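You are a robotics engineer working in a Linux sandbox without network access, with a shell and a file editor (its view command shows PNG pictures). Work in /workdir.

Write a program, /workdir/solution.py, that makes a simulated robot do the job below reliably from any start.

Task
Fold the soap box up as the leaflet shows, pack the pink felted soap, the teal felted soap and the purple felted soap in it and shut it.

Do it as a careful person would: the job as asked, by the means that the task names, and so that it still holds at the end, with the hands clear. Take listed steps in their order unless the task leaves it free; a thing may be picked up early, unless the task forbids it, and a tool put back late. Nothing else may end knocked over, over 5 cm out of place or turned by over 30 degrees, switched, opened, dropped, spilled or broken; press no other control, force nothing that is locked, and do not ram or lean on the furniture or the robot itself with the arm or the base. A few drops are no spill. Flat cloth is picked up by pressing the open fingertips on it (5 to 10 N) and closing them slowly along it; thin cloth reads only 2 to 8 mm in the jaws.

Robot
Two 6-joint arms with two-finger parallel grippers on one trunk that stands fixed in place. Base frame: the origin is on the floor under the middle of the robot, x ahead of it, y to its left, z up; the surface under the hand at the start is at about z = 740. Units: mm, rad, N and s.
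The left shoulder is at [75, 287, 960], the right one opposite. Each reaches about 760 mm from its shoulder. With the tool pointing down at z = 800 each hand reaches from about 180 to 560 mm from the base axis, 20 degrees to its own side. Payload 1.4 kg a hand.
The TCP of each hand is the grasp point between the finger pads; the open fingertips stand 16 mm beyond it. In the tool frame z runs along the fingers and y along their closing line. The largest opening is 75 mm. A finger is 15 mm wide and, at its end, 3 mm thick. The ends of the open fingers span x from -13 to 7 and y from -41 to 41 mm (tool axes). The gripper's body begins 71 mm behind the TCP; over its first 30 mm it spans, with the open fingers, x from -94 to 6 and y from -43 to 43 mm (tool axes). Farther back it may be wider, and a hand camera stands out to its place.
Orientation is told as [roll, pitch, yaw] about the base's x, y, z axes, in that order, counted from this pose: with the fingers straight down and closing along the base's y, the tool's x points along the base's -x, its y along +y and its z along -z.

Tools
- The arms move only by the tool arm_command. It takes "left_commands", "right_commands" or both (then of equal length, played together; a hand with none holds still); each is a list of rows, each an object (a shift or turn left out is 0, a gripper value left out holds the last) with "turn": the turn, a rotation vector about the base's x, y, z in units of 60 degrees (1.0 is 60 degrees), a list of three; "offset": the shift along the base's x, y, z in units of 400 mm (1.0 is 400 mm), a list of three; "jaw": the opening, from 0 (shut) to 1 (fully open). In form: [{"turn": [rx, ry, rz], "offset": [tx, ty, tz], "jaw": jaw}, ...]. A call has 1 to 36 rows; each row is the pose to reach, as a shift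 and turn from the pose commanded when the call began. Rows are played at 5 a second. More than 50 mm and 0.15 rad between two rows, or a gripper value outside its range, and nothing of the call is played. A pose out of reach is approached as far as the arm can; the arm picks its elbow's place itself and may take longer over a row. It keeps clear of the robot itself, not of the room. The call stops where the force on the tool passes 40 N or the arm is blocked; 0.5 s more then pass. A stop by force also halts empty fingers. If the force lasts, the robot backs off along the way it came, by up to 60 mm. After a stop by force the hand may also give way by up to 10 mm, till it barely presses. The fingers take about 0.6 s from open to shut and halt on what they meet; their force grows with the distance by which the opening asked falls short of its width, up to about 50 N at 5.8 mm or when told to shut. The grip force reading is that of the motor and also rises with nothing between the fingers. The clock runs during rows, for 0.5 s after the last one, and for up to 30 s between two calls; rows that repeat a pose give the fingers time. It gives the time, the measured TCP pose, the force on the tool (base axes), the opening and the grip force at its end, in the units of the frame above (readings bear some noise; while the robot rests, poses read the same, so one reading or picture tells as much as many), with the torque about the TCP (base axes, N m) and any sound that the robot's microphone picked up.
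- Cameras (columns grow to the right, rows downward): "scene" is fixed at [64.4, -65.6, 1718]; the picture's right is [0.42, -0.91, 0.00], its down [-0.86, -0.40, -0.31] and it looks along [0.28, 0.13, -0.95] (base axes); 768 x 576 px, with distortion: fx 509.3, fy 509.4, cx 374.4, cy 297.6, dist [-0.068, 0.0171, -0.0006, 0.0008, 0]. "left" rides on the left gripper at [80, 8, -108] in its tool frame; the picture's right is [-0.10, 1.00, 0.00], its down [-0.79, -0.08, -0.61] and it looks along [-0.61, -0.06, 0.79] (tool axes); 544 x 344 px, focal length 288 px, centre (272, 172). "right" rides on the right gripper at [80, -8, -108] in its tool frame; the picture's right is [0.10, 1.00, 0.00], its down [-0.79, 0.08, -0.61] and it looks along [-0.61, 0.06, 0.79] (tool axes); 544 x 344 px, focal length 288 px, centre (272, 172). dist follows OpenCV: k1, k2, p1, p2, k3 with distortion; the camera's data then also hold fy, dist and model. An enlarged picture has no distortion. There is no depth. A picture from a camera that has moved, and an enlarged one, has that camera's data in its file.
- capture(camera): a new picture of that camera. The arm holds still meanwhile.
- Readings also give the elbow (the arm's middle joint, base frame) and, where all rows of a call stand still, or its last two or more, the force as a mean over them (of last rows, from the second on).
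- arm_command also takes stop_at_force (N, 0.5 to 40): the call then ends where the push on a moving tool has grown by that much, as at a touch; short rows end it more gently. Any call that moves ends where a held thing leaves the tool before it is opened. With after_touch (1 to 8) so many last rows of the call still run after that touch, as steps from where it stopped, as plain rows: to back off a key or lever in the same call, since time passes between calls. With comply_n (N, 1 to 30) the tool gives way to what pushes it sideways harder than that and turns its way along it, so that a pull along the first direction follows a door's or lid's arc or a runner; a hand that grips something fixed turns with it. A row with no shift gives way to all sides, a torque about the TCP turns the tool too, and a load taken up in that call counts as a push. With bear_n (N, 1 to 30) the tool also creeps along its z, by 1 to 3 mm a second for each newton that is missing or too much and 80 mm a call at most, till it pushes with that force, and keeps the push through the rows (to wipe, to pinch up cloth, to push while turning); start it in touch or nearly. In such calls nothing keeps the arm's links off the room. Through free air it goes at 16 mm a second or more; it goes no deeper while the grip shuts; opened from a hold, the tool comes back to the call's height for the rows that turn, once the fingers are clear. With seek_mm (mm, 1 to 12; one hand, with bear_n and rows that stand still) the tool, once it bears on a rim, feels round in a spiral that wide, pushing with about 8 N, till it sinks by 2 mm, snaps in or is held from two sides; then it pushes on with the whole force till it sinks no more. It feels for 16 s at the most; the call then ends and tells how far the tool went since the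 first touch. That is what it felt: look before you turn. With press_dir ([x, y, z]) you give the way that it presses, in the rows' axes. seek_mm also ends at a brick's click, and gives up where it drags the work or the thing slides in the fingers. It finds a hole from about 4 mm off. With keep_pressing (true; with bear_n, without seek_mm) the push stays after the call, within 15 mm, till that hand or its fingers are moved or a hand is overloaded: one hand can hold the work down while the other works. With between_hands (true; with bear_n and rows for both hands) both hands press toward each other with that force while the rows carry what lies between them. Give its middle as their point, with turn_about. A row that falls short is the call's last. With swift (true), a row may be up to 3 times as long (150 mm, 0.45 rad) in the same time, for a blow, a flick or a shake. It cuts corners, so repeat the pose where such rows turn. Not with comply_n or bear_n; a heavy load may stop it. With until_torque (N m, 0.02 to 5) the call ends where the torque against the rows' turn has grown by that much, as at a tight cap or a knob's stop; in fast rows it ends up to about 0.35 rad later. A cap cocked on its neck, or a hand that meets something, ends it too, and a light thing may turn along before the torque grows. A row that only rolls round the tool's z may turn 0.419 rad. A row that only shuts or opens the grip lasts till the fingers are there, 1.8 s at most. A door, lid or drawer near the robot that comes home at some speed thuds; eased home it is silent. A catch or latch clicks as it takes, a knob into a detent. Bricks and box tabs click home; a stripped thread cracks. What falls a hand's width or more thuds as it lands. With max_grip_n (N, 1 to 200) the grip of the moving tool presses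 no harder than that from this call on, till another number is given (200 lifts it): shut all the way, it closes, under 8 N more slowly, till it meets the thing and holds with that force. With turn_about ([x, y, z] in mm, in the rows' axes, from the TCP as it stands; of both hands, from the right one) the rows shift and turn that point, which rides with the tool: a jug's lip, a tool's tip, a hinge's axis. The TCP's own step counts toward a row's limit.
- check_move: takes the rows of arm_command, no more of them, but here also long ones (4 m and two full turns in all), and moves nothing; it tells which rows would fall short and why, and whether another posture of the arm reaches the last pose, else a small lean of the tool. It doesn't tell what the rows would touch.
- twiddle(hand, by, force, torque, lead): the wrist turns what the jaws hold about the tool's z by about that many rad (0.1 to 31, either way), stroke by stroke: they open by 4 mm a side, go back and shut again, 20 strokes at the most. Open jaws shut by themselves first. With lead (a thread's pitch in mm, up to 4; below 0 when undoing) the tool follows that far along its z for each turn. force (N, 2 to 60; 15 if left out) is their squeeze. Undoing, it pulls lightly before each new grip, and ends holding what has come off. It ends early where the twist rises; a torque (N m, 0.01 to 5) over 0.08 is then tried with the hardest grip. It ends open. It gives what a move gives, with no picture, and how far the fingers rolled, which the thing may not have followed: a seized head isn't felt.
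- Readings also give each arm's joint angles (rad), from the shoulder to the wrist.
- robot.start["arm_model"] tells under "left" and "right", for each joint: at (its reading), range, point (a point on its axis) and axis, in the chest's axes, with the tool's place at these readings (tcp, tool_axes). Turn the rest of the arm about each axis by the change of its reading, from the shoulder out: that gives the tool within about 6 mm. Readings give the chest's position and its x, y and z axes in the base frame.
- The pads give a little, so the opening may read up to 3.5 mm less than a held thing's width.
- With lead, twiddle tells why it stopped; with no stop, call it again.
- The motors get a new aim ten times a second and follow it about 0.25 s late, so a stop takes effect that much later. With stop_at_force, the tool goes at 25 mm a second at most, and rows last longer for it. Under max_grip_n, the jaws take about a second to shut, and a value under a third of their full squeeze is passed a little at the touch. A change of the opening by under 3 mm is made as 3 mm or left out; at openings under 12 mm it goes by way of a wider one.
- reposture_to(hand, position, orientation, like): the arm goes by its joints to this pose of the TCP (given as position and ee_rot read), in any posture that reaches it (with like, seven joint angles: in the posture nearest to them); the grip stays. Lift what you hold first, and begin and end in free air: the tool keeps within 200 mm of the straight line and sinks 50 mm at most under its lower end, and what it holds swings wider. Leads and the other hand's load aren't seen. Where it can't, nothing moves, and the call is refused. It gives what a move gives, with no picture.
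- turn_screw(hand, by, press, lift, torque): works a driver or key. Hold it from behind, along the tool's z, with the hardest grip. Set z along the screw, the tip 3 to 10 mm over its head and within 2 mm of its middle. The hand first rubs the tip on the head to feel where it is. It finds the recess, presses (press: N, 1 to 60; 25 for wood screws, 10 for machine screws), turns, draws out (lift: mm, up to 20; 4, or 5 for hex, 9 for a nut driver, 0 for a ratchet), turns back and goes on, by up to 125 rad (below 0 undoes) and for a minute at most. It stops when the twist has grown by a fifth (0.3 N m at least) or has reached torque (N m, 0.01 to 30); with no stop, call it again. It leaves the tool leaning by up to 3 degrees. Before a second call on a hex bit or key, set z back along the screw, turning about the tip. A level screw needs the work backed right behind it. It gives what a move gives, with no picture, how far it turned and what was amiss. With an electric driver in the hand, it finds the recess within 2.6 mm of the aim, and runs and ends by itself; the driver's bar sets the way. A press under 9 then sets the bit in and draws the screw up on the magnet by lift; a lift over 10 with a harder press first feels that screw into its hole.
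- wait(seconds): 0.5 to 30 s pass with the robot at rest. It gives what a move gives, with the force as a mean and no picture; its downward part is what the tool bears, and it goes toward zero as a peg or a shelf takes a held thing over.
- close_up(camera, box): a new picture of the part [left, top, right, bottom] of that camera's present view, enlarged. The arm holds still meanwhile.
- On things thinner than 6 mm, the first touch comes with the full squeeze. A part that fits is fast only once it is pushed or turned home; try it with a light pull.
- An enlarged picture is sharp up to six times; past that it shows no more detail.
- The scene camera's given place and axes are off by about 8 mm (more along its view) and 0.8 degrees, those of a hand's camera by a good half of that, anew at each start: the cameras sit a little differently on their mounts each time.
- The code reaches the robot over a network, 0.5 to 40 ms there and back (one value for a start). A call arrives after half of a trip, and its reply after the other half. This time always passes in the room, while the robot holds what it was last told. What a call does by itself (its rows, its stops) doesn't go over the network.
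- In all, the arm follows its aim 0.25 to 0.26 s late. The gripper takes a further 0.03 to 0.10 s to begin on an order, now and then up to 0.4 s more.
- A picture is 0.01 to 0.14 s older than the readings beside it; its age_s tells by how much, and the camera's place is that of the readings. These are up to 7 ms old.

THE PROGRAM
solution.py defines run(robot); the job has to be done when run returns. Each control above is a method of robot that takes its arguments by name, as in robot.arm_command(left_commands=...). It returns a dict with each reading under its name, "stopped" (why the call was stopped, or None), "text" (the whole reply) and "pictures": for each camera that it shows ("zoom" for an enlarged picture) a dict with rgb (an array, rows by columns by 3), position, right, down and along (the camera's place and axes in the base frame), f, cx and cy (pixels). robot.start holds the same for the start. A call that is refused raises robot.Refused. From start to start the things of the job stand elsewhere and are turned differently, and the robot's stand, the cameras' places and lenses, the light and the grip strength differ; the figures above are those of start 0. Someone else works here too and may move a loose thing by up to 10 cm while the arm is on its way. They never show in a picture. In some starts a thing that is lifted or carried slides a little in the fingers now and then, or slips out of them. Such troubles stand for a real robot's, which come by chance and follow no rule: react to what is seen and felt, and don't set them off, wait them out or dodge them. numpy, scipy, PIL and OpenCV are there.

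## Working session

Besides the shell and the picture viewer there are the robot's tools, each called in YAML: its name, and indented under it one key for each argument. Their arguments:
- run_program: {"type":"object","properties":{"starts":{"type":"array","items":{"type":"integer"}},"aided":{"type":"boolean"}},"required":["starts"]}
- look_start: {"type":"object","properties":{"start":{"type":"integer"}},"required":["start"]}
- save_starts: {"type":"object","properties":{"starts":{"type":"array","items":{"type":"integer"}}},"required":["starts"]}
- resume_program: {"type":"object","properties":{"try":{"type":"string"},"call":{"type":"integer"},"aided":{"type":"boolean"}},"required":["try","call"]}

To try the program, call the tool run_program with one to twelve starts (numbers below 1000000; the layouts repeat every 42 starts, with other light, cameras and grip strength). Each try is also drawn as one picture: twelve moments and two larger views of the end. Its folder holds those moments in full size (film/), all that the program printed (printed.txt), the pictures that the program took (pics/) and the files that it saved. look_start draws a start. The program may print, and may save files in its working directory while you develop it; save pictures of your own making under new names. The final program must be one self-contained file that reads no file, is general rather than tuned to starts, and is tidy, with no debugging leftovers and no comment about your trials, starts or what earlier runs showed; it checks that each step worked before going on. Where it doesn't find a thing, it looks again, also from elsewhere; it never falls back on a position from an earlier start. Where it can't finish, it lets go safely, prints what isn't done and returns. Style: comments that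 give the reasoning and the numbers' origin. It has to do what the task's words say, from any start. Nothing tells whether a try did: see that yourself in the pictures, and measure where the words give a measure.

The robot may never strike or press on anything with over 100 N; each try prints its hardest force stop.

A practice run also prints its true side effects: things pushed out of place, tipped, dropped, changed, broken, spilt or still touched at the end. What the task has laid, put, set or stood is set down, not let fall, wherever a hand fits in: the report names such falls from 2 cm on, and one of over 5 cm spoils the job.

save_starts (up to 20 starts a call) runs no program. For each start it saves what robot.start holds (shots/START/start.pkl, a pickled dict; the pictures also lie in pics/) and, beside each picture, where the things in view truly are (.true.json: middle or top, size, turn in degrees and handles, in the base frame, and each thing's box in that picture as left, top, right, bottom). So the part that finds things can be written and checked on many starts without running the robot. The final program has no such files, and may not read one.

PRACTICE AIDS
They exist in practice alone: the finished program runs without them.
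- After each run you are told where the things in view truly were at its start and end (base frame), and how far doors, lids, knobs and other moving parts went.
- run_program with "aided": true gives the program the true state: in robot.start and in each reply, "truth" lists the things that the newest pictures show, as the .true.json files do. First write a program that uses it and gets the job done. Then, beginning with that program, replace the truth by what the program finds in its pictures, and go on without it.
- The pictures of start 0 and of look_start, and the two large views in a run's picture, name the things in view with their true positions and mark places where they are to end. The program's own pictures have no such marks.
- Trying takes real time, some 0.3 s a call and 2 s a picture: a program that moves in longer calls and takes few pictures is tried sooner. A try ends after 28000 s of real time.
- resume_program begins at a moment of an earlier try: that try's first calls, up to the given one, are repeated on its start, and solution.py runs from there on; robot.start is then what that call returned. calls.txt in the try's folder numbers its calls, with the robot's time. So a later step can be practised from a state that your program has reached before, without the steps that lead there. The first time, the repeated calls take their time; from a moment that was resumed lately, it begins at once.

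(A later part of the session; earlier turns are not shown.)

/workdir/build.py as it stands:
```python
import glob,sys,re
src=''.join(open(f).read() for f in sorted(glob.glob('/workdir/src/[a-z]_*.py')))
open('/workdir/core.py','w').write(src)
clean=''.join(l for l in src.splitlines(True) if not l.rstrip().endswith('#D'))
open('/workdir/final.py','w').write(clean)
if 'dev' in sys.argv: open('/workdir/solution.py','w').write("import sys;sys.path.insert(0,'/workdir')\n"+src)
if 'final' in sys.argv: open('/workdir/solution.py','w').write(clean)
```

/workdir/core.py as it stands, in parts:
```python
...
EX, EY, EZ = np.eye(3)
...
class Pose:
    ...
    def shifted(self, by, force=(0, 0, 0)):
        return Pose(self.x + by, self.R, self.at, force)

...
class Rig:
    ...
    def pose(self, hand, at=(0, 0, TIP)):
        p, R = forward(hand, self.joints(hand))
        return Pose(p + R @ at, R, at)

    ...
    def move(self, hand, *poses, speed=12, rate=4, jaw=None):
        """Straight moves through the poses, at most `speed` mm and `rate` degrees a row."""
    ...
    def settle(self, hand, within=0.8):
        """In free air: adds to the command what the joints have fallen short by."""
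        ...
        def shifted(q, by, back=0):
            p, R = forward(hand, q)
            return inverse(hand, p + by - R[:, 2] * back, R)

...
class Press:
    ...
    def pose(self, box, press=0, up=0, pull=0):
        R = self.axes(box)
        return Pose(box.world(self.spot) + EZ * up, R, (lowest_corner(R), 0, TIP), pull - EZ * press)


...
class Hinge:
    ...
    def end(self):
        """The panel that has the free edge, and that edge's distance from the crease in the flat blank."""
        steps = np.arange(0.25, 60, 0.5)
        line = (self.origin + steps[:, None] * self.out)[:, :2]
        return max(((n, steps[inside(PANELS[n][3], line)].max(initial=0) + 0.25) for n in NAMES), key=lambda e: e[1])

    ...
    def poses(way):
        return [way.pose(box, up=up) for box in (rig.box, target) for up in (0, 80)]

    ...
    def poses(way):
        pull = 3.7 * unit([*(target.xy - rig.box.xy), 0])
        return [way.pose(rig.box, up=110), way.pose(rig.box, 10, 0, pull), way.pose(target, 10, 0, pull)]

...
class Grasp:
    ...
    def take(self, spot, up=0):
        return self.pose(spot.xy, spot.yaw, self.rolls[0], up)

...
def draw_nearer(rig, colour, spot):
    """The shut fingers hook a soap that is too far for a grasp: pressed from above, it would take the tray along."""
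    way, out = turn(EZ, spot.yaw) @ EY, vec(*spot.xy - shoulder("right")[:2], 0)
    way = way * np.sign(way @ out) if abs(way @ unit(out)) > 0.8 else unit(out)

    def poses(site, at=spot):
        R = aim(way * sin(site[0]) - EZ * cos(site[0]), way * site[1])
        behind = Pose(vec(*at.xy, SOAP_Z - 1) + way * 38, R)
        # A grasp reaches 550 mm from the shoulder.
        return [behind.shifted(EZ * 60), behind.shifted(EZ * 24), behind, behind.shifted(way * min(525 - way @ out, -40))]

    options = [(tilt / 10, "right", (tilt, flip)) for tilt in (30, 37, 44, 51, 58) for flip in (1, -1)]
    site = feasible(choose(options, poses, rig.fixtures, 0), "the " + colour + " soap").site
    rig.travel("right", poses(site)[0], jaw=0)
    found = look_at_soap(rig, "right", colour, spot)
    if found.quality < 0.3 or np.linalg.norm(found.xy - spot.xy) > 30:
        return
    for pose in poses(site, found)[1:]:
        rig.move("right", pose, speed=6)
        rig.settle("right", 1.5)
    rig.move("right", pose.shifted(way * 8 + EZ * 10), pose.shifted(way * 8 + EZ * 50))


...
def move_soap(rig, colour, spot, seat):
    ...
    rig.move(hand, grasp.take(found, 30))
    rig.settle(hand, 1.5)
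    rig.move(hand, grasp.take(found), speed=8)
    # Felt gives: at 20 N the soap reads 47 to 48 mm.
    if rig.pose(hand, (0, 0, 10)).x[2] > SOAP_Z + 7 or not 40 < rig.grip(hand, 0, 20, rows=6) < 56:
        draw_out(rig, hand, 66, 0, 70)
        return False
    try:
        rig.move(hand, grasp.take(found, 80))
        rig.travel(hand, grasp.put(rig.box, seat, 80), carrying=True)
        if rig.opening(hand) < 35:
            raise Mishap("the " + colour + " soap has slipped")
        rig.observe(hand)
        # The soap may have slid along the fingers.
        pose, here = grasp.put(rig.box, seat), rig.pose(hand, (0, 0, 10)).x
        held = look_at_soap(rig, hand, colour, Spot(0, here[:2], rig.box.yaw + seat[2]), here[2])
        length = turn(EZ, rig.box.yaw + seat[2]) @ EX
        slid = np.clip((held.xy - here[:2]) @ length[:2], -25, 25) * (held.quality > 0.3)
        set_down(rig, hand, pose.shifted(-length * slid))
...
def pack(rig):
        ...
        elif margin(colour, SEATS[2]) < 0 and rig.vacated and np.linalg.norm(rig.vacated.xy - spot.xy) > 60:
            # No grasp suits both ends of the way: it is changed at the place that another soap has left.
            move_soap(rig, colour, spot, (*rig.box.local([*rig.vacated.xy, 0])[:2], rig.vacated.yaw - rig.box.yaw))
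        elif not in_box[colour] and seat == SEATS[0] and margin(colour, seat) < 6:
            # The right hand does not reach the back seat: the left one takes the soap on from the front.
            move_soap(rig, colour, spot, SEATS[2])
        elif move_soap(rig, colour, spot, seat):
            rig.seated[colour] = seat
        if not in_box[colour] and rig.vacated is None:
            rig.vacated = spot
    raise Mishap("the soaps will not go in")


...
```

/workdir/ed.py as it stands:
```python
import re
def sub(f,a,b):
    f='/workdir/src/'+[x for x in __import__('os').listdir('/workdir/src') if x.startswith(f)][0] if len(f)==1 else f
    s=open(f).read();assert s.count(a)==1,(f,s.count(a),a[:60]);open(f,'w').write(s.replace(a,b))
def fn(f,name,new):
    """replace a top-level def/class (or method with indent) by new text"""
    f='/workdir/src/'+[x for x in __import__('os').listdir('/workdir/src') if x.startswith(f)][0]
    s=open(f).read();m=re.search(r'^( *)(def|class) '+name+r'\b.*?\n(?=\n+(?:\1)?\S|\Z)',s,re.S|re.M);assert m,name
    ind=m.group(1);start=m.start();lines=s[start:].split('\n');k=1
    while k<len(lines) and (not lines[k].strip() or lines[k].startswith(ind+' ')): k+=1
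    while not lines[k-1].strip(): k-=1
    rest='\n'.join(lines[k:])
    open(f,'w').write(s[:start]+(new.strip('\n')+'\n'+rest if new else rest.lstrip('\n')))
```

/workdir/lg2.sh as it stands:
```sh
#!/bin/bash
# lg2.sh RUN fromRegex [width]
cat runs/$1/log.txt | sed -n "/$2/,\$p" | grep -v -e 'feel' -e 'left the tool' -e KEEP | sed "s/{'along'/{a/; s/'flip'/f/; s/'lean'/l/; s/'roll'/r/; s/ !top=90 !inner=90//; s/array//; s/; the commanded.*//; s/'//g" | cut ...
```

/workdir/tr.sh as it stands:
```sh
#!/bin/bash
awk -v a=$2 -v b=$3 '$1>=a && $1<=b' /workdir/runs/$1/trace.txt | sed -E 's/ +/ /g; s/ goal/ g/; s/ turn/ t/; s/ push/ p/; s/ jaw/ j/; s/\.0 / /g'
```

```bash
cd /workdir && cat > e.py <<'E'
from ed import *
sub('g','''        if not in_box[colour] and rig.vacated is None:
            rig.vacated = spot
''','')
sub('g','''    try:
        rig.move(hand, grasp.take(found, 80))
''','''    rig.vacated = rig.vacated or found
    try:
        rig.move(hand, grasp.take(found, 80))
''')
E
python3 e.py; python3 build.py dev; cat tmp/c0.txt; ./tr.sh 097_start28 108 126; grep -E '^(11[3-9]|12[0-5]) ' runs/097_start28/calls.txt | tr '\n' ';'
```

```text
1 e352 lf756(0.8) [S520,170,12] nearov:-1 [d430,170,-4] [d445,170,-8] [d445,170,-12] [d460,170,-4] [d460,170,0] [d445,155,0] near wingpr:0 [d430,125,-4]
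7 e336 lf756(0.7) [d415,125,-4] [d430,125,-8] [d445,125,-4]
11 e336 lf732(0.7) [S475,125,29] [d415,125,-4] [d430,125,-8] [d445,125,-4]
108 draw_neare r g 368.2 -294.3 38 off -0.8 -0.2 1.5 t -0 0.3 -0.1 F 0 0 0 p 1.5 0.2 -0.8 j 0/0 43N |3|
113 draw_neare r g 368.2 -294.3 14 off 1.1 0.3 4.7 t 0 -0.3 0.1 F 0 0 0 p 1.3 0.2 -1 j 0/0 43N |17|
118 draw_neare r g 209.1 -306.2 14 off 8.1 -0.6 12 t 0.3 -2.7 -0.3 F 0 0 0 p -0.1 0.1 -1.2 j 0/0 42N |4|
125 back_off r g 216.7 -306.1 26.2 off 0.3 1.4 1.1 t 0 -0.1 0.2 F 0 0 0 p 0.2 -0.1 -0.2 j 0/0 44N |2|
126 draw_out r g 216.7 -306.1 26.2 off 5.8 0.4 7.7 t 0.2 -1.9 0.1 F 0 0 0 p -1.4 -0.3 0.1 j 16/16 0N |1|
113 174.7 s arm_command;114 175.4 s arm_command;115 176.1 s arm_command;116 176.8 s arm_command;117 177.6 s arm_command;118 183.5 s arm_command;119 184.2 s arm_command;120 184.9 s arm_command;121 185.7 s arm_command;122 186.4 s arm_command;123 187.1 s reposture_to;124 187.8 s reposture_to;125 188.6 s arm_command;
```

```bash
cd /workdir && cat > e.py <<'E'
from ed import *
sub('g','''    for pose in poses(site, found)[1:]:
        rig.move("right", pose, speed=6)
        rig.settle("right", 1.5)
    rig.move("right", pose.shifted(way * 8 + EZ * 10), pose.shifted(way * 8 + EZ * 50))
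''','''    _, over, behind, end = poses(site, found)
    rig.move("right", over, speed=6)
    rig.settle("right", 1.5)
    rig.move("right", behind, end, speed=6)
    rig.move("right", end.shifted(way * 14 + EZ * 10), end.shifted(way * 14 + EZ * 50))
''')
E
python3 e.py; python3 build.py dev; echo '{"attempts":6}' > cfg.json
```

```text
(no output)
```

run_program:
  starts: [1,4,10,11,12,14,18,23,24,28]
  aided: true

```text
start 1: the program ran to its end; ended at 2077 s after 1110 calls; force stops 1, the hardest at 79 N; side effects: none; picture: runs/098_start1/film.png
truly, at the start (base frame, mm): soap box middle [519.0, 224.0, 741.0], turned 12.0 degrees; pink felted soap middle [481.0, -103.0, 755.0], turned -173.0 degrees; soap box inside top [518.0, 225.0, 743.0], turned 12.0 degrees; teal felted soap middle [492.0, -188.0, 755.0], turned -173.0 degrees; purple felted soap middle [503.0, -272.0, 755.0], turned -173.0 degrees; soap box left front ear middle [435.0, 90.0, 741.0], turned to -0.0 degrees (shut 90.0, open 0.0); soap box left side middle [411.0, 200.0, 741.0], turned to 0.0 degrees (shut 90.0, open 0.0); soap tray middle [492.0, -188.0, 746.0], turned -173.0 degrees; soap box left back ear middle [388.0, 307.0, 741.0], turned to 0.0 degrees (shut 90.0, open 0.0); soap box front wall middle [542.0, 116.0, 741.0], turned to -0.0 degrees (shut 90.0, open 0.0); soap box wall top middle [548.0, 90.0, 741.0], turned to -0.0 degrees (shut 90.0, open 0.0); soap box inner wall middle [554.0, 64.0, 741.0], turned to 0.0 degrees (shut 90.0, open 0.0); soap box back wall middle [495.0, 331.0, 741.0], turned to -0.0 degrees (shut 90.0, open 0.0); soap box left lid wing middle [374.0, 416.0, 741.0], turned to 0.0 degrees (shut 90.0, open 0.0);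 soap box right front ear middle [650.0, 137.0, 741.0], turned to -0.0 degrees (shut 90.0, open 0.0); soap box right side middle [626.0, 247.0, 741.0], turned to 0.0 degrees (shut 90.0, open 0.0)
truly, at the end (base frame, mm): soap box middle [430.0, 108.0, 741.0], turned -1.0 degrees; soap box inside top [430.0, 109.0, 743.0], turned -1.0 degrees; soap box left back ear middle [372.0, 191.0, 765.0], turned to 91.8 degrees (shut 90.0, open 0.0); soap box back wall middle [432.0, 195.0, 765.0], turned to 88.0 degrees (shut 90.0, open 0.0)
truly, parts that move: soap box left front ear turns from 90 (shut) to 0 (open) degrees: -0 at the start, -12.1 to 151.6 on the way, 89.6 at the end; soap box left side turns from 90 (shut) to 0 (open) degrees: 0 at the start, 0 to 140.3 on the way, 89.7 at the end; soap box left back ear turns from 90 (shut) to 0 (open) degrees: 0 at the start, -12 to 169.2 on the way, 91.8 at the end; soap box front wall turns from 90 (shut) to 0 (open) degrees: -0 at the start, -0.3 to 91.7 on the way, 89.4 at the end; soap box wall top turns from 90 (shut) to 0 (open) degrees: -0 at the start, -0 to 85.2 on the way, 83.5 at the end; soap box inner wall turns from 90 (shut) to 0 (open) degrees: 0 at the start, -0.1 to 125.7 on the way, 95.6 at the end; soap box back wall turns from 90 (shut) to 0 (open) degrees: -0 at the start, -0.7 to 90.7 on the way, 88 at the end; soap box left lid wing turns from 90 (shut) to 0 (open) degrees: 0 at the start, 0 to 161.1 on the way, 95.7 at the end

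start 4: the program ran to its end; ended at 370 s after 166 calls; force stops 0; side effects: none; picture: runs/098_start4/film.png
truly, at the start (base frame, mm): soap box middle [302.0, 13.0, 741.0], turned -21.0 degrees; pink felted soap middle [301.0, -274.0, 755.0], turned -83.0 degrees; soap box inside top [303.0, 15.0, 743.0], turned -21.0 degrees; teal felted soap middle [386.0, -264.0, 755.0], turned -83.0 degrees; purple felted soap middle [470.0, -254.0, 755.0], turned -83.0 degrees; soap tray middle [386.0, -264.0, 746.0], turned -83.0 degrees; soap box left side middle [200.0, 54.0, 741.0], turned to 0.0 degrees (shut 90.0, open 0.0); soap box front wall middle [262.0, -89.0, 741.0], turned to -0.0 degrees (shut 90.0, open 0.0); soap box back wall middle [343.0, 116.0, 741.0], turned to -0.0 degrees (shut 90.0, open 0.0); soap box wall top middle [252.0, -114.0, 741.0], turned to -0.0 degrees (shut 90.0, open 0.0); soap box right side middle [405.0, -27.0, 741.0], turned to 0.0 degrees (shut 90.0, open 0.0); soap box left front ear middle [159.0, -51.0, 741.0], turned to -0.0 degrees (shut 90.0, open 0.0); soap box inner wall middle [243.0, -139.0, 741.0], turned to 0.0 degrees (shut 90.0, open 0.0); soap box left back ear middle [240.0, 156.0, 741.0], turned to 0.0 degrees (shut 90.0, open 0.0); soap box right front ear middle [364.0, -131.0, 741.0], turned to -0.0 degrees (shut 90.0, open 0.0); soap box right back ear middle [445.0, 75.0, 741.0], turned to 0.0 degrees (shut 90.0, open 0.0)
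truly, at the end (base frame, mm): soap box middle [302.0, 13.0, 741.0], turned -21.0 degrees; pink felted soap middle [301.0, -274.0, 755.0], turned -83.0 degrees; soap box inside top [303.0, 15.0, 743.0], turned -21.0 degrees; teal felted soap middle [386.0, -264.0, 755.0], turned -83.0 degrees; purple felted soap middle [470.0, -254.0, 755.0], turned -83.0 degrees; soap box left lid wing middle [289.0, 253.0, 741.0], turned to 0.0 degrees (shut 90.0, open 0.0); soap box lid flap middle [418.0, 307.0, 741.0], turned to 0.0 degrees (shut 90.0, open 0.0); soap tray middle [386.0, -264.0, 746.0], turned -83.0 degrees; soap box lid middle [381.0, 214.0, 741.0], turned to 0.0 degrees (shut 90.0, open 0.0); soap box left back ear middle [240.0, 156.0, 741.0], turned to 0.0 degrees (shut 90.0, open 0.0); napkin basket middle [520.0, -560.0, 765.0], turned -90.0 degrees; soap box inner wall middle [243.0, -139.0, 741.0], turned to 0.0 degrees (shut 90.0, open 0.0)
truly, parts that move: soap box left side turns from 90 (shut) to 0 (open) degrees: 0 at the start, 0 to 0 on the way, 0 at the end; soap box front wall turns from 90 (shut) to 0 (open) degrees: -0 at the start, -0 to -0 on the way, -0 at the end; soap box back wall turns from 90 (shut) to 0 (open) degrees: -0 at the start, -0 to -0 on the way, -0 at the end; soap box wall top turns from 90 (shut) to 0 (open) degrees: -0 at the start, -0 to -0 on the way, -0 at the end; soap box right side turns from 90 (shut) to 0 (open) degrees: 0 at the start, 0 to 0 on the way, 0 at the end; soap box left front ear turns from 90 (shut) to 0 (open) degrees: -0 at the start, -0 to -0 on the way, -0 at the end; soap box inner wall turns from 90 (shut) to 0 (open) degrees: 0 at the start, 0 to 0 on the way, 0 at the end; soap box left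 back ear turns from 90 (shut) to 0 (open) degrees: 0 at the start, 0 to 0 on the way, 0 at the end

start 10: the program ran to its end; ended at 2262 s after 1267 calls; force stops 1, the hardest at 49 N; side effects: none; picture: runs/098_start10/film.png
truly, at the start (base frame, mm): soap box middle [384.0, 286.0, 741.0], turned -6.0 degrees; pink felted soap middle [277.0, -59.0, 755.0], turned -82.0 degrees; soap box inside top [384.0, 288.0, 743.0], turned -6.0 degrees; teal felted soap middle [361.0, -46.0, 755.0], turned -82.0 degrees; purple felted soap middle [445.0, -34.0, 755.0], turned -82.0 degrees; soap tray middle [361.0, -46.0, 746.0], turned -82.0 degrees; soap box left side middle [275.0, 297.0, 741.0], turned to 0.0 degrees (shut 90.0, open 0.0); soap box left front ear middle [264.0, 185.0, 741.0], turned to -0.0 degrees (shut 90.0, open 0.0); soap box front wall middle [373.0, 177.0, 741.0], turned to -0.0 degrees (shut 90.0, open 0.0); soap box wall top middle [371.0, 150.0, 741.0], turned to -0.0 degrees (shut 90.0, open 0.0); soap box inner wall middle [368.0, 124.0, 741.0], turned to 0.0 degrees (shut 90.0, open 0.0); soap box left back ear middle [286.0, 406.0, 741.0], turned to 0.0 degrees (shut 90.0, open 0.0); soap box back wall middle [395.0, 396.0, 741.0], turned to -0.0 degrees (shut 90.0, open 0.0); soap box right side middle [494.0, 275.0, 741.0], turned to 0.0 degrees (shut 90.0, open 0.0); soap box right front ear middle [483.0, 164.0, 741.0], turned to -0.0 degrees (shut 90.0, open 0.0); soap box right back ear middle [505.0, 385.0, 741.0], turned to 0.0 degrees (shut 90.0, open 0.0)
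truly, at the end (base frame, mm): soap box middle [342.0, 185.0, 742.0], turned -8.0 degrees; pink felted soap middle [277.0, -59.0, 755.0], turned -82.0 degrees; soap box inside top [343.0, 187.0, 743.0], turned -8.0 degrees; teal felted soap middle [361.0, -46.0, 755.0], turned -82.0 degrees; purple felted soap middle [445.0, -34.0, 755.0], turned -82.0 degrees; soap box left lid wing middle [274.0, 416.0, 742.0], turned to 0.1 degrees (shut 90.0, open 0.0); soap box lid flap middle [387.0, 498.0, 742.0], turned to 0.0 degrees (shut 90.0, open 0.0); soap box left back ear middle [290.0, 273.0, 768.0], turned to 98.5 degrees (shut 90.0, open 0.0); soap box lid middle [373.0, 398.0, 741.0], turned to 0.0 degrees (shut 90.0, open 0.0); soap box left side middle [254.0, 198.0, 765.0], turned to 82.4 degrees (shut 90.0, open 0.0); soap box back wall middle [358.0, 294.0, 742.0], turned to -0.0 degrees (shut 90.0, open 0.0)
truly, parts that move: soap box left side turns from 90 (shut) to 0 (open) degrees: 0 at the start, 0 to 138.7 on the way, 82.4 at the end; soap box left front ear turns from 90 (shut) to 0 (open) degrees: -0 at the start, -8.7 to 153.7 on the way, 89.7 at the end; soap box front wall turns from 90 (shut) to 0 (open) degrees: -0 at the start, -0.1 to 91.5 on the way, 52.7 at the end; soap box wall top turns from 90 (shut) to 0 (open) degrees: -0 at the start, -0 to 97.6 on the way, 57.4 at the end; soap box inner wall turns from 90 (shut) to 0 (open) degrees: 0 at the start, -1.2 to 47.1 on the way, 23.7 at the end; soap box left back ear turns from 90 (shut) to 0 (open) degrees: 0 at the start, -8.7 to 169.1 on the way, 98.5 at the end; soap box back wall turns from 90 (shut) to 0 (open) degrees: -0 at the start, -0.5 to 0.1 on the way, -0 at the end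; soap box right side turns from 90 (shut) to 0 (open) degrees: 0 at the start, 0 to 145.9 on the way, 87.1 at the end

start 11: the program ran to its end; ended at 2072 s after 1133 calls; force stops 0; side effects: none; picture: runs/098_start11/film.png
truly, at the start (base frame, mm): soap box middle [545.0, 94.0, 741.0], turned 29.0 degrees; pink felted soap middle [507.0, -360.0, 755.0], turned 11.0 degrees; soap box inside top [544.0, 96.0, 743.0], turned 29.0 degrees; teal felted soap middle [492.0, -277.0, 755.0], turned 11.0 degrees; purple felted soap middle [476.0, -193.0, 755.0], turned 11.0 degrees; soap box left back ear middle [396.0, 137.0, 741.0], turned to 0.0 degrees (shut 90.0, open 0.0); soap box left side middle [449.0, 41.0, 741.0], turned to 0.0 degrees (shut 90.0, open 0.0); soap box left lid wing middle [352.0, 237.0, 741.0], turned to 0.0 degrees (shut 90.0, open 0.0); soap box left front ear middle [503.0, -57.0, 741.0], turned to -0.0 degrees (shut 90.0, open 0.0); soap box back wall middle [492.0, 191.0, 741.0], turned to -0.0 degrees (shut 90.0, open 0.0); soap box lid middle [441.0, 283.0, 741.0], turned to 0.0 degrees (shut 90.0, open 0.0); soap box front wall middle [598.0, -2.0, 741.0], turned to -0.0 degrees (shut 90.0, open 0.0); soap box wall top middle [611.0, -26.0, 741.0], turned to -0.0 degrees (shut 90.0, open 0.0); soap box lid flap middle [393.0, 371.0, 741.0], turned to 0.0 degrees (shut 90.0, open 0.0); soap box inner wall middle [624.0, -49.0, 741.0], turned to 0.0 degrees (shut 90.0, open 0.0); soap tray middle [492.0, -277.0, 746.0], turned 11.0 degrees
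truly, at the end (base frame, mm): soap box middle [419.0, 165.0, 741.0], turned 2.0 degrees; soap box inside top [419.0, 167.0, 743.0], turned 2.0 degrees; purple felted soap middle [417.0, 207.0, 754.0], turned 3.0 degrees; soap box left back ear middle [355.0, 244.0, 765.0], turned to 92.7 degrees (shut 90.0, open 0.0); soap box back wall middle [415.0, 252.0, 765.0], turned to 87.8 degrees (shut 90.0, open 0.0); soap box left lid wing middle [339.0, 166.0, 769.0], turned to 95.3 degrees (shut 90.0, open 0.0); soap box left side middle [333.0, 161.0, 765.0], turned to 89.5 degrees (shut 90.0, open 0.0); soap box right back ear middle [476.0, 250.0, 765.0], turned to 92.6 degrees (shut 90.0, open 0.0); soap tray middle [492.0, -277.0, 746.0], turned 11.0 degrees; soap box lid middle [419.0, 172.0, 787.0], turned to 93.2 degrees (shut 90.0, open 0.0)
truly, parts that move: soap box left back ear turns from 90 (shut) to 0 (open) degrees: 0 at the start, -10.2 to 165.9 on the way, 92.7 at the end; soap box left side turns from 90 (shut) to 0 (open) degrees: 0 at the start, 0 to 139.4 on the way, 89.5 at the end; soap box left lid wing turns from 90 (shut) to 0 (open) degrees: 0 at the start, 0 to 160.4 on the way, 95.3 at the end; soap box left front ear turns from 90 (shut) to 0 (open) degrees: -0 at the start, -10.2 to 159.1 on the way, 89.6 at the end; soap box back wall turns from 90 (shut) to 0 (open) degrees: -0 at the start, -0.2 to 90.7 on the way, 87.8 at the end; soap box lid turns from 90 (shut) to 0 (open) degrees: 0 at the start, -2.6 to 93.2 on the way, 93.2 at the end; soap box front wall turns from 90 (shut) to 0 (open) degrees: -0 at the start, -0.1 to 92.9 on the way, 89.5 at the end; soap box wall top turns from 90 (shut) to 0 (open) degrees: -0 at the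 start, -0 to 80.8 on the way, 79.8 at the end

start 12: the program ran to its end; ended at 1210 s after 636 calls; force stops 1, the hardest at 40 N; side effects: none; picture: runs/098_start12/film.png
truly, at the start (base frame, mm): soap box middle [430.0, 87.0, 741.0], turned 3.0 degrees; pink felted soap middle [366.0, -332.0, 755.0], turned 0.0 degrees; soap box inside top [430.0, 89.0, 743.0], turned 3.0 degrees; teal felted soap middle [365.0, -247.0, 755.0], turned 0.0 degrees; purple felted soap middle [365.0, -162.0, 755.0], turned 0.0 degrees; soap box left side middle [320.0, 81.0, 741.0], turned to 0.0 degrees (shut 90.0, open 0.0); soap tray middle [365.0, -247.0, 746.0], turned 0.0 degrees; soap box left back ear middle [315.0, 191.0, 741.0], turned to 0.0 degrees (shut 90.0, open 0.0); soap box left front ear middle [327.0, -31.0, 741.0], turned to -0.0 degrees (shut 90.0, open 0.0); soap box back wall middle [424.0, 197.0, 741.0], turned to -0.0 degrees (shut 90.0, open 0.0); soap box front wall middle [436.0, -23.0, 741.0], turned to -0.0 degrees (shut 90.0, open 0.0); soap box wall top middle [438.0, -50.0, 741.0], turned to -0.0 degrees (shut 90.0, open 0.0); soap box inner wall middle [439.0, -76.0, 741.0], turned to 0.0 degrees (shut 90.0, open 0.0); soap box left lid wing middle [318.0, 300.0, 741.0], turned to 0.0 degrees (shut 90.0, open 0.0); soap box right side middle [540.0, 93.0, 741.0], turned to 0.0 degrees (shut 90.0, open 0.0); soap box lid middle [419.0, 302.0, 741.0], turned to 0.0 degrees (shut 90.0, open 0.0)
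truly, at the end (base frame, mm): soap box middle [427.0, 160.0, 742.0], turned -8.0 degrees; pink felted soap middle [366.0, -332.0, 755.0], turned 0.0 degrees; soap box inside top [427.0, 161.0, 743.0], turned -8.0 degrees; teal felted soap middle [365.0, -247.0, 755.0], turned 0.0 degrees; purple felted soap middle [365.0, -162.0, 755.0], turned 0.0 degrees; soap box left lid wing middle [358.0, 390.0, 742.0], turned to 0.1 degrees (shut 90.0, open 0.0); soap box left back ear middle [345.0, 254.0, 776.0], turned to 92.1 degrees (shut 90.0, open 0.0); soap box lid middle [456.0, 373.0, 741.0], turned to 0.0 degrees (shut 90.0, open 0.0); soap box lid flap middle [470.0, 473.0, 742.0], turned to 0.0 degrees (shut 90.0, open 0.0); soap tray middle [365.0, -247.0, 746.0], turned 0.0 degrees; soap box left side middle [321.0, 174.0, 753.0], turned to 29.4 degrees (shut 90.0, open 0.0); soap box back wall middle [442.0, 269.0, 741.0], turned to -0.0 degrees (shut 90.0, open 0.0); soap box left front ear middle [324.0, 94.0, 778.0], turned to 97.4 degrees (shut 90.0, open 0.0); soap box right lid wing middle [556.0, 362.0, 742.0], turned to 0.1 degrees (shut 90.0, open 0.0)
truly, parts that move: soap box left side turns from 90 (shut) to 0 (open) degrees: 0 at the start, 0 to 139.5 on the way, 29.4 at the end; soap box left back ear turns from 90 (shut) to 0 (open) degrees: 0 at the start, -10.4 to 157.8 on the way, 92.1 at the end; soap box left front ear turns from 90 (shut) to 0 (open) degrees: -0 at the start, -10.4 to 172 on the way, 97.4 at the end; soap box back wall turns from 90 (shut) to 0 (open) degrees: -0 at the start, -0.4 to 0.4 on the way, -0 at the end; soap box front wall turns from 90 (shut) to 0 (open) degrees: -0 at the start, -0.2 to 138.4 on the way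, 82.7 at the end; soap box wall top turns from 90 (shut) to 0 (open) degrees: -0 at the start, -0.1 to 20.7 on the way, 9.1 at the end; soap box inner wall turns from 90 (shut) to 0 (open) degrees: 0 at the start, 0 to 69.1 on the way, 33.7 at the end; soap box left lid wing turns from 90 (shut) to 0 (open) degrees: 0 at the start, 0 to 0.1 on the way, 0.1 at the end

start 14: the program ran to its end; ended at 2148 s after 1125 calls; force stops 0; side effects: none; picture: runs/098_start14/film.png
truly, at the start (base frame, mm): soap box middle [487.0, 94.0, 741.0], turned -12.0 degrees; pink felted soap middle [407.0, -402.0, 755.0], turned 6.0 degrees; soap box inside top [488.0, 96.0, 743.0], turned -12.0 degrees; teal felted soap middle [398.0, -317.0, 755.0], turned 6.0 degrees; purple felted soap middle [390.0, -232.0, 755.0], turned 6.0 degrees; soap tray middle [398.0, -317.0, 746.0], turned 6.0 degrees; soap box left front ear middle [356.0, 8.0, 741.0], turned to -0.0 degrees (shut 90.0, open 0.0); soap box left side middle [380.0, 118.0, 741.0], turned to 0.0 degrees (shut 90.0, open 0.0); soap box inner wall middle [452.0, -66.0, 741.0], turned to 0.0 degrees (shut 90.0, open 0.0); soap box wall top middle [458.0, -40.0, 741.0], turned to -0.0 degrees (shut 90.0, open 0.0); soap box left back ear middle [404.0, 225.0, 741.0], turned to 0.0 degrees (shut 90.0, open 0.0); soap box front wall middle [463.0, -14.0, 741.0], turned to -0.0 degrees (shut 90.0, open 0.0); soap box back wall middle [511.0, 202.0, 741.0], turned to -0.0 degrees (shut 90.0, open 0.0); soap box right front ear middle [570.0, -39.0, 741.0], turned to -0.0 degrees (shut 90.0, open 0.0); soap box left lid wing middle [436.0, 329.0, 741.0], turned to 0.0 degrees (shut 90.0,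 open 0.0); soap box right side middle [595.0, 70.0, 741.0], turned to 0.0 degrees (shut 90.0, open 0.0)
truly, at the end (base frame, mm): soap box middle [397.0, 118.0, 741.0], turned -2.0 degrees; soap tray middle [398.0, -317.0, 746.0], turned 6.0 degrees
truly, parts that move: soap box left front ear turns from 90 (shut) to 0 (open) degrees: -0 at the start, -12.2 to 163.3 on the way, 89.6 at the end; soap box left side turns from 90 (shut) to 0 (open) degrees: 0 at the start, 0 to 140.3 on the way, 89.5 at the end; soap box inner wall turns from 90 (shut) to 0 (open) degrees: 0 at the start, 0 to 126.9 on the way, 108.9 at the end; soap box wall top turns from 90 (shut) to 0 (open) degrees: -0 at the start, -0 to 74.8 on the way, 69.8 at the end; soap box left back ear turns from 90 (shut) to 0 (open) degrees: 0 at the start, -12.2 to 162.7 on the way, 93 at the end; soap box front wall turns from 90 (shut) to 0 (open) degrees: -0 at the start, -1.8 to 94 on the way, 89.8 at the end; soap box back wall turns from 90 (shut) to 0 (open) degrees: -0 at the start, -0.9 to 90.7 on the way, 87.8 at the end; soap box right front ear turns from 90 (shut) to 0 (open) degrees: -0 at the start, -10.2 to 154.2 on the way, 89.6 at the end

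start 18: the program ran to its end; ended at 1588 s after 853 calls; force stops 1, the hardest at 40 N; side effects: none; picture: runs/098_start18/film.png
truly, at the start (base frame, mm): soap box middle [376.0, 223.0, 741.0], turned 6.0 degrees; pink felted soap middle [392.0, -99.0, 755.0], turned -94.0 degrees; soap box inside top [376.0, 225.0, 743.0], turned 6.0 degrees; teal felted soap middle [477.0, -104.0, 755.0], turned -94.0 degrees; purple felted soap middle [562.0, -109.0, 755.0], turned -94.0 degrees; soap box left side middle [266.0, 212.0, 741.0], turned to 0.0 degrees (shut 90.0, open 0.0); soap box left back ear middle [255.0, 321.0, 741.0], turned to 0.0 degrees (shut 90.0, open 0.0); soap box back wall middle [365.0, 333.0, 741.0], turned to -0.0 degrees (shut 90.0, open 0.0); soap box front wall middle [387.0, 113.0, 741.0], turned to -0.0 degrees (shut 90.0, open 0.0); soap box left front ear middle [278.0, 100.0, 741.0], turned to -0.0 degrees (shut 90.0, open 0.0); soap box wall top middle [390.0, 87.0, 741.0], turned to -0.0 degrees (shut 90.0, open 0.0); soap box right side middle [486.0, 234.0, 741.0], turned to 0.0 degrees (shut 90.0, open 0.0); soap box inner wall middle [393.0, 60.0, 741.0], turned to 0.0 degrees (shut 90.0, open 0.0); soap box right back ear middle [474.0, 343.0, 741.0], turned to 0.0 degrees (shut 90.0, open 0.0); leaflet middle [601.0, 267.0, 888.0], turned -90.0 degrees; soap box right front ear middle [497.0, 122.0, 741.0], turned to -0.0 degrees (shut 90.0, open 0.0)
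truly, at the end (base frame, mm): soap box middle [381.0, 211.0, 741.0], turned -11.0 degrees; pink felted soap middle [392.0, -99.0, 755.0], turned -94.0 degrees; soap box inside top [381.0, 213.0, 743.0], turned -11.0 degrees; teal felted soap middle [477.0, -104.0, 755.0], turned -94.0 degrees; purple felted soap middle [562.0, -109.0, 755.0], turned -94.0 degrees; soap box left lid wing middle [323.0, 444.0, 742.0], turned to 0.1 degrees (shut 90.0, open 0.0); soap box left back ear middle [294.0, 310.0, 772.0], turned to 95.3 degrees (shut 90.0, open 0.0); soap box lid middle [421.0, 423.0, 741.0], turned to -0.0 degrees (shut 90.0, open 0.0); soap box lid flap middle [440.0, 521.0, 741.0], turned to 0.0 degrees (shut 90.0, open 0.0); soap box left side middle [273.0, 232.0, 747.0], turned to 12.2 degrees (shut 90.0, open 0.0); soap box back wall middle [401.0, 319.0, 741.0], turned to 0.0 degrees (shut 90.0, open 0.0); napkin basket middle [520.0, -410.0, 765.0], turned -90.0 degrees; soap box inner wall middle [370.0, 155.0, 808.0], turned to 24.4 degrees (shut 90.0, open 0.0); soap box left front ear middle [261.0, 137.0, 772.0], turned to 64.9 degrees (shut 90.0, open 0.0); soap box right lid wing middle [520.0, 407.0, 742.0], turned to 0.4 degrees (shut 90.0, open 0.0); soap box right back ear middle [496.0, 269.0, 773.0], turned to 101.0 degrees (shut 90.0, open 0.0)
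truly, parts that move: soap box left side turns from 90 (shut) to 0 (open) degrees: 0 at the start, 0 to 138.8 on the way, 12.2 at the end; soap box left back ear turns from 90 (shut) to 0 (open) degrees: 0 at the start, -8.9 to 163.1 on the way, 95.3 at the end; soap box back wall turns from 90 (shut) to 0 (open) degrees: -0 at the start, -0.4 to 0.1 on the way, 0 at the end; soap box front wall turns from 90 (shut) to 0 (open) degrees: -0 at the start, -0.1 to 142.4 on the way, 99.9 at the end; soap box left front ear turns from 90 (shut) to 0 (open) degrees: -0 at the start, -8.9 to 172 on the way, 64.9 at the end; soap box wall top turns from 90 (shut) to 0 (open) degrees: -0 at the start, -0 to 36.9 on the way, 18.8 at the end; soap box right side turns from 90 (shut) to 0 (open) degrees: 0 at the start, 0 to 140 on the way, 14.5 at the end; soap box inner wall turns from 90 (shut) to 0 (open) degrees: 0 at the start, -1 to 57.7 on the way, 24.4 at the end

start 23: the program ran to its end; ended at 2011 s after 1106 calls; force stops 0; side effects: none; picture: runs/098_start23/film.png
truly, at the start (base frame, mm): soap box middle [373.0, 82.0, 741.0], turned 27.0 degrees; pink felted soap middle [282.0, -200.0, 755.0], turned 174.0 degrees; soap box inside top [372.0, 83.0, 743.0], turned 27.0 degrees; teal felted soap middle [273.0, -284.0, 755.0], turned 174.0 degrees; purple felted soap middle [264.0, -369.0, 755.0], turned 174.0 degrees; soap box left side middle [275.0, 31.0, 741.0], turned to 0.0 degrees (shut 90.0, open 0.0); soap box left back ear middle [225.0, 129.0, 741.0], turned to 0.0 degrees (shut 90.0, open 0.0); soap box left front ear middle [326.0, -69.0, 741.0], turned to -0.0 degrees (shut 90.0, open 0.0); soap box back wall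 middle [322.0, 180.0, 741.0], turned to -0.0 degrees (shut 90.0, open 0.0); soap tray middle [273.0, -284.0, 746.0], turned 174.0 degrees; soap box front wall middle [423.0, -16.0, 741.0], turned to -0.0 degrees (shut 90.0, open 0.0); soap box wall top middle [436.0, -40.0, 741.0], turned to -0.0 degrees (shut 90.0, open 0.0); soap box left lid wing middle [183.0, 230.0, 741.0], turned to 0.0 degrees (shut 90.0, open 0.0); soap box inner wall middle [448.0, -64.0, 741.0], turned to 0.0 degrees (shut 90.0, open 0.0); soap box right side middle [471.0, 132.0, 741.0], turned to 0.0 degrees (shut 90.0, open 0.0); soap box lid middle [274.0, 273.0, 741.0], turned to 0.0 degrees (shut 90.0, open 0.0)
truly, at the end (base frame, mm): soap box middle [398.0, 131.0, 741.0], turned -2.0 degrees; pink felted soap middle [400.0, 173.0, 754.0], turned -2.0 degrees; soap box inside top [398.0, 132.0, 743.0], turned -2.0 degrees; teal felted soap middle [282.0, -211.0, 755.0], turned 174.0 degrees; purple felted soap middle [282.0, -212.0, 778.0], turned 173.0 degrees; soap tray middle [272.0, -284.0, 746.0], turned 174.0 degrees; soap box left lid wing middle [323.0, 348.0, 778.0], turned to 93.1 degrees (shut 90.0, open 0.0); soap box left front ear middle [338.0, 49.0, 766.0], turned to 89.6 degrees (shut 90.0, open 0.0); soap box lid flap middle [407.0, 428.0, 790.0], turned to 74.6 degrees (shut 90.0, open 0.0); soap box wall top middle [395.0, 47.0, 789.0], turned to 87.3 degrees (shut 90.0, open 0.0); soap box front wall middle [395.0, 44.0, 765.0], turned to 89.4 degrees (shut 90.0, open 0.0); soap box inner wall middle [395.0, 51.0, 766.0], turned to 91.8 degrees (shut 90.0, open 0.0); soap box lid middle [404.0, 344.0, 760.0], turned to -1.0 degrees (shut 90.0, open 0.0);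 soap box left side middle [311.0, 133.0, 765.0], turned to 89.1 degrees (shut 90.0, open 0.0); soap box left back ear middle [340.0, 212.0, 765.0], turned to 97.9 degrees (shut 90.0, open 0.0); soap box right lid wing middle [485.0, 343.0, 778.0], turned to 95.4 degrees (shut 90.0, open 0.0)
truly, parts that move: soap box left side turns from 90 (shut) to 0 (open) degrees: 0 at the start, 0 to 140.6 on the way, 89.1 at the end; soap box left back ear turns from 90 (shut) to 0 (open) degrees: 0 at the start, -12.7 to 167.9 on the way, 97.9 at the end; soap box left front ear turns from 90 (shut) to 0 (open) degrees: -0 at the start, -12.7 to 160.4 on the way, 89.6 at the end; soap box back wall turns from 90 (shut) to 0 (open) degrees: -0 at the start, -0.9 to 89.3 on the way, 8.7 at the end; soap box front wall turns from 90 (shut) to 0 (open) degrees: -0 at the start, -0.1 to 95.3 on the way, 89.4 at the end; soap box wall top turns from 90 (shut) to 0 (open) degrees: -0 at the start, -0 to 89.1 on the way, 87.3 at the end; soap box left lid wing turns from 90 (shut) to 0 (open) degrees: 0 at the start, 0 to 156.8 on the way, 93.1 at the end; soap box inner wall turns from 90 (shut) to 0 (open) degrees: 0 at the start, 0 to 122.3 on the way, 91.8 at the end

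start 24: the program ran to its end; ended at 1682 s after 892 calls; force stops 0; side effects: none; picture: runs/098_start24/film.png
truly, at the start (base frame, mm): soap box middle [389.0, 152.0, 741.0], turned 15.0 degrees; pink felted soap middle [295.0, -86.0, 755.0], turned 159.0 degrees; soap box inside top [388.0, 154.0, 743.0], turned 15.0 degrees; teal felted soap middle [265.0, -165.0, 755.0], turned 159.0 degrees; purple felted soap middle [235.0, -244.0, 755.0], turned 159.0 degrees; soap box left side middle [282.0, 124.0, 741.0], turned to 0.0 degrees (shut 90.0, open 0.0); soap box left front ear middle [311.0, 15.0, 741.0], turned to -0.0 degrees (shut 90.0, open 0.0); soap box front wall middle [417.0, 45.0, 741.0], turned to -0.0 degrees (shut 90.0, open 0.0); soap box wall top middle [424.0, 19.0, 741.0], turned to -0.0 degrees (shut 90.0, open 0.0); soap box left back ear middle [255.0, 230.0, 741.0], turned to 0.0 degrees (shut 90.0, open 0.0); soap box back wall middle [361.0, 259.0, 741.0], turned to -0.0 degrees (shut 90.0, open 0.0); soap box inner wall middle [430.0, -6.0, 741.0], turned to 0.0 degrees (shut 90.0, open 0.0); soap tray middle [265.0, -165.0, 746.0], turned 159.0 degrees; soap box right side middle [495.0, 180.0, 741.0], turned to 0.0 degrees (shut 90.0, open 0.0); soap box right front ear middle [524.0, 71.0, 741.0], turned to -0.0 degrees (shut 90.0, open 0.0); leaflet middle [600.0, 202.0, 888.0], turned -84.0 degrees
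truly, at the end (base frame, mm): soap box middle [406.0, 138.0, 742.0], turned 8.0 degrees; pink felted soap middle [295.0, -86.0, 755.0], turned 159.0 degrees; soap box inside top [406.0, 140.0, 743.0], turned 8.0 degrees; teal felted soap middle [265.0, -165.0, 755.0], turned 159.0 degrees; purple felted soap middle [235.0, -244.0, 755.0], turned 159.0 degrees; soap box left lid wing middle [278.0, 341.0, 742.0], turned to 0.1 degrees (shut 90.0, open 0.0); soap box lid flap middle [364.0, 451.0, 742.0], turned to 0.0 degrees (shut 90.0, open 0.0); soap box lid middle [377.0, 351.0, 741.0], turned to 0.0 degrees (shut 90.0, open 0.0); soap box left back ear middle [336.0, 210.0, 765.0], turned to 94.2 degrees (shut 90.0, open 0.0); soap box right lid wing middle [476.0, 368.0, 742.0], turned to 0.1 degrees (shut 90.0, open 0.0); soap box back wall middle [392.0, 247.0, 741.0], turned to -0.0 degrees (shut 90.0, open 0.0); napkin basket middle [520.0, -410.0, 765.0], turned -90.0 degrees; soap tray middle [265.0, -165.0, 746.0], turned 159.0 degrees; soap box right back ear middle [455.0, 226.0, 765.0], turned to 96.8 degrees (shut 90.0, open 0.0); soap box left side middle [321.0, 126.0, 765.0], turned to 89.7 degrees (shut 90.0, open 0.0)
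truly, parts that move: soap box left side turns from 90 (shut) to 0 (open) degrees: 0 at the start, 0 to 139.6 on the way, 89.7 at the end; soap box left front ear turns from 90 (shut) to 0 (open) degrees: -0 at the start, -10.6 to 163.7 on the way, 89.6 at the end; soap box front wall turns from 90 (shut) to 0 (open) degrees: -0 at the start, -0.1 to 91.4 on the way, 89.4 at the end; soap box wall top turns from 90 (shut) to 0 (open) degrees: -0 at the start, -0 to 94.9 on the way, 92.9 at the end; soap box left back ear turns from 90 (shut) to 0 (open) degrees: 0 at the start, -10.6 to 161.6 on the way, 94.2 at the end; soap box back wall turns from 90 (shut) to 0 (open) degrees: -0 at the start, -0.3 to 0.4 on the way, -0 at the end; soap box inner wall turns from 90 (shut) to 0 (open) degrees: 0 at the start, -0.1 to 126.6 on the way, 86.2 at the end; soap box right side turns from 90 (shut) to 0 (open) degrees: 0 at the start, 0 to 144.7 on the way, 89.8 at the end

start 28: the program ran to its end; ended at 2040 s after 1090 calls; force stops 0; side effects: none; picture: runs/098_start28/film.png
truly, at the start (base frame, mm): soap box middle [393.0, 34.0, 741.0], turned 3.0 degrees; pink felted soap middle [742.0, -239.0, 755.0], turned 96.0 degrees; soap box inside top [393.0, 36.0, 743.0], turned 3.0 degrees; teal felted soap middle [657.0, -248.0, 755.0], turned 96.0 degrees; purple felted soap middle [573.0, -256.0, 755.0], turned 96.0 degrees; soap box left back ear middle [277.0, 138.0, 741.0], turned to 0.0 degrees (shut 90.0, open 0.0); soap box left side middle [283.0, 28.0, 741.0], turned to -0.0 degrees (shut 90.0, open 0.0); soap box back wall middle [387.0, 144.0, 741.0], turned to -0.0 degrees (shut 90.0, open 0.0); soap box left lid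 wing middle [281.0, 247.0, 741.0], turned to 0.0 degrees (shut 90.0, open 0.0); soap box lid middle [381.0, 249.0, 741.0], turned to 0.0 degrees (shut 90.0, open 0.0); soap box left front ear middle [290.0, -84.0, 741.0], turned to -0.0 degrees (shut 90.0, open 0.0); soap box front wall middle [399.0, -76.0, 741.0], turned to -0.0 degrees (shut 90.0, open 0.0); soap box right back ear middle [497.0, 150.0, 741.0], turned to 0.0 degrees (shut 90.0, open 0.0); soap box right side middle [503.0, 41.0, 741.0], turned to 0.0 degrees (shut 90.0, open 0.0); soap box wall top middle [401.0, -103.0, 741.0], turned to -0.0 degrees (shut 90.0, open 0.0); soap box inner wall middle [402.0, -129.0, 741.0], turned to 0.0 degrees (shut 90.0, open 0.0)
truly, at the end (base frame, mm): soap box middle [391.0, 130.0, 741.0], turned -3.0 degrees; soap box inside top [391.0, 132.0, 743.0], turned -3.0 degrees; soap box left back ear middle [336.0, 216.0, 765.0], turned to 92.8 degrees (shut 90.0, open 0.0); soap box back wall middle [396.0, 218.0, 765.0], turned to 87.8 degrees (shut 90.0, open 0.0); soap box left lid wing middle [311.0, 139.0, 768.0], turned to 93.8 degrees (shut 90.0, open 0.0); soap box left side middle [305.0, 135.0, 765.0], turned to 89.5 degrees (shut 90.0, open 0.0); soap box right back ear middle [456.0, 209.0, 765.0], turned to 92.8 degrees (shut 90.0, open 0.0); soap box lid middle [392.0, 137.0, 787.0], turned to 93.5 degrees (shut 90.0, open 0.0)
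truly, parts that move: soap box left back ear turns from 90 (shut) to 0 (open) degrees: 0 at the start, -8.7 to 168.2 on the way, 92.8 at the end; soap box left side turns from 90 (shut) to 0 (open) degrees: -0 at the start, -0 to 138.7 on the way, 89.5 at the end; soap box back wall turns from 90 (shut) to 0 (open) degrees: -0 at the start, -0.3 to 90.7 on the way, 87.8 at the end; soap box left lid wing turns from 90 (shut) to 0 (open) degrees: 0 at the start, 0 to 157.8 on the way, 93.8 at the end; soap box lid turns from 90 (shut) to 0 (open) degrees: 0 at the start, -2.4 to 93.5 on the way, 93.5 at the end; soap box left front ear turns from 90 (shut) to 0 (open) degrees: -0 at the start, -8.7 to 157.7 on the way, 89.6 at the end; soap box front wall turns from 90 (shut) to 0 (open) degrees: -0 at the start, -0.1 to 94 on the way, 89.5 at the end; soap box right back ear turns from 90 (shut) to 0 (open) degrees: 0 at the start, -8.5 to 165.3 on the way, 92.8 at the end
```

```bash
cd /workdir
for s in 1 4 10 11 12 14 18 23 24 28; do echo "== $s: $(grep -e MISHAP -e GIVEUP -e CRASH -e DONE runs/098_start$s/log.txt | cut -c1-60 | sed 's/MISHAP //' | tr '\n' ';')"; done; ./lg2.sh 098_start4 'STEP 0' 130 | head -20
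```

```text
== 1: 575 a move was cut short;DONE t 2077.2;
== 4: 27 the blank is not where it was;54 the blank is not where it was;81 the blank is not where it was;108 the blank is not where it was;135 the blank is not where it was;162 the blank is not where it was;GIVEUP the blank is not where it was;
== 10: 554 a move was cut short;619 a move was cut short;685 a move was cut short;929 the tabs do not stay in their slots;1138 the tabs do not stay in their slots;1259 a move was cut short;GIVEUP a move was cut short;
== 11: 600 a move was cut short;DONE t 2072.3;
== 12: 257 a move was cut short;613 a move was cut short;624 the box is not as expected;627 the box is not as expected;630 the box is not as expected;633 the box is not as expected;636 the box is not as expected;GIVEUP the box is not as expected;
== 14: 535 a move was cut short;DONE t 2148.0;
== 18: 19 a move was cut short;118 a move was cut short;411 the near front ear does not stay in;486 the near front ear does not stay in;799 the box is not as expected;809 the box is not as expected;819 the box is not as expected;829 the box is not as expected;839 the box is not as expected;849 the box is not as expected;GIVEUP the box is not as expected;
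== 23: 585 the box is not as expected;995 a pose is out of reach;1052 the arms have no room for the teal soap;CRASH Traceback (most recent call last):;
== 24: 664 a move was cut short;716 a move was cut short;776 a move was cut short;828 a move was cut short;864 a move was cut short;884 the fingers have missed the card;GIVEUP the fingers have missed the card;
== 28: 545 a move was cut short;633 the box is not as expected;DONE t 2039.9;
STEP 0 finding the blank
 edge 148.0 0.8 [564.  44.] -2
6   seen 302 9 -22   0.88 | (302 13 -21) 
 calibrate left 83.8 [-0.1  0.2  1.1  5.2 -0.4  1.5] [27.9  1.  -0. ] [302.3  11.1] False
 calibrate left 84.8 [ 0.1 -0.1  1.6  4.4 -0.5  2.3] [26.5  2.9 -1.9] [301.2  12.7] False
 calibrate left 87.6 [ 0.3 -0.3  1.9  4.1 -0.3  2.6] [27.1  3.4 -1.4] [301.4  14. ] False
 calibrate right 90.8 [ 0.1 -0.1 -0.7 -1.8  1.   0.1] [-12.6   2.3  -4.9] [302.2  13.8] False
 calibrate right 82.6 [ 0.3  0.5 -0.5 -2.5  1.3  0.2] [-13.2   1.7   0.6] [301.9  14.4] False
 calibrate right 63.5 [ 0.2  0.6  0.  -3.   1.2  0.1] [-13.    2.3   1.8] [302.   14.2] False
MISHAP 27 the blank is not where it was
 edge 148.0 0.8 [564.  44.] -2
33   seen 302 9 -22   0.89 | (302 13 -21) 
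 calibrate left 82.9 [-0.1  0.1  1.1  5.1 -0.4  1.6] [27.7  1.2 -0.9] [302.   10.4] False
 calibrate left 83.7 [ 0.1 -0.1  1.5  4.3 -0.3  2.3] [26.2  2.3 -0.9] [301.2  12.5] False
 calibrate left 87.5 [ 0.2 -0.3  1.9  4.2 -0.2  2.5] [26.9  2.8 -1.2] [301.7  13.9] False
 calibrate right 90.4 [ 0.1 -0.1 -0.6 -1.7  1.   0.2] [-11.9   2.4  -4.6] [302.4  13.8] False
 calibrate right 82.3 [ 0.2  0.7 -0.6 -2.7  1.4  0.2] [-14.2   2.    2.6] [302.1  14.9] False
 calibrate right 61.7 [-0.   0.9 -0.2 -3.2  1.1  0. ] [-14.    2.6   3.6] [302.2  14.6] False
MISHAP 54 the blank is not where it was
 edge 148.0 0.8 [564.  44.] -2
```

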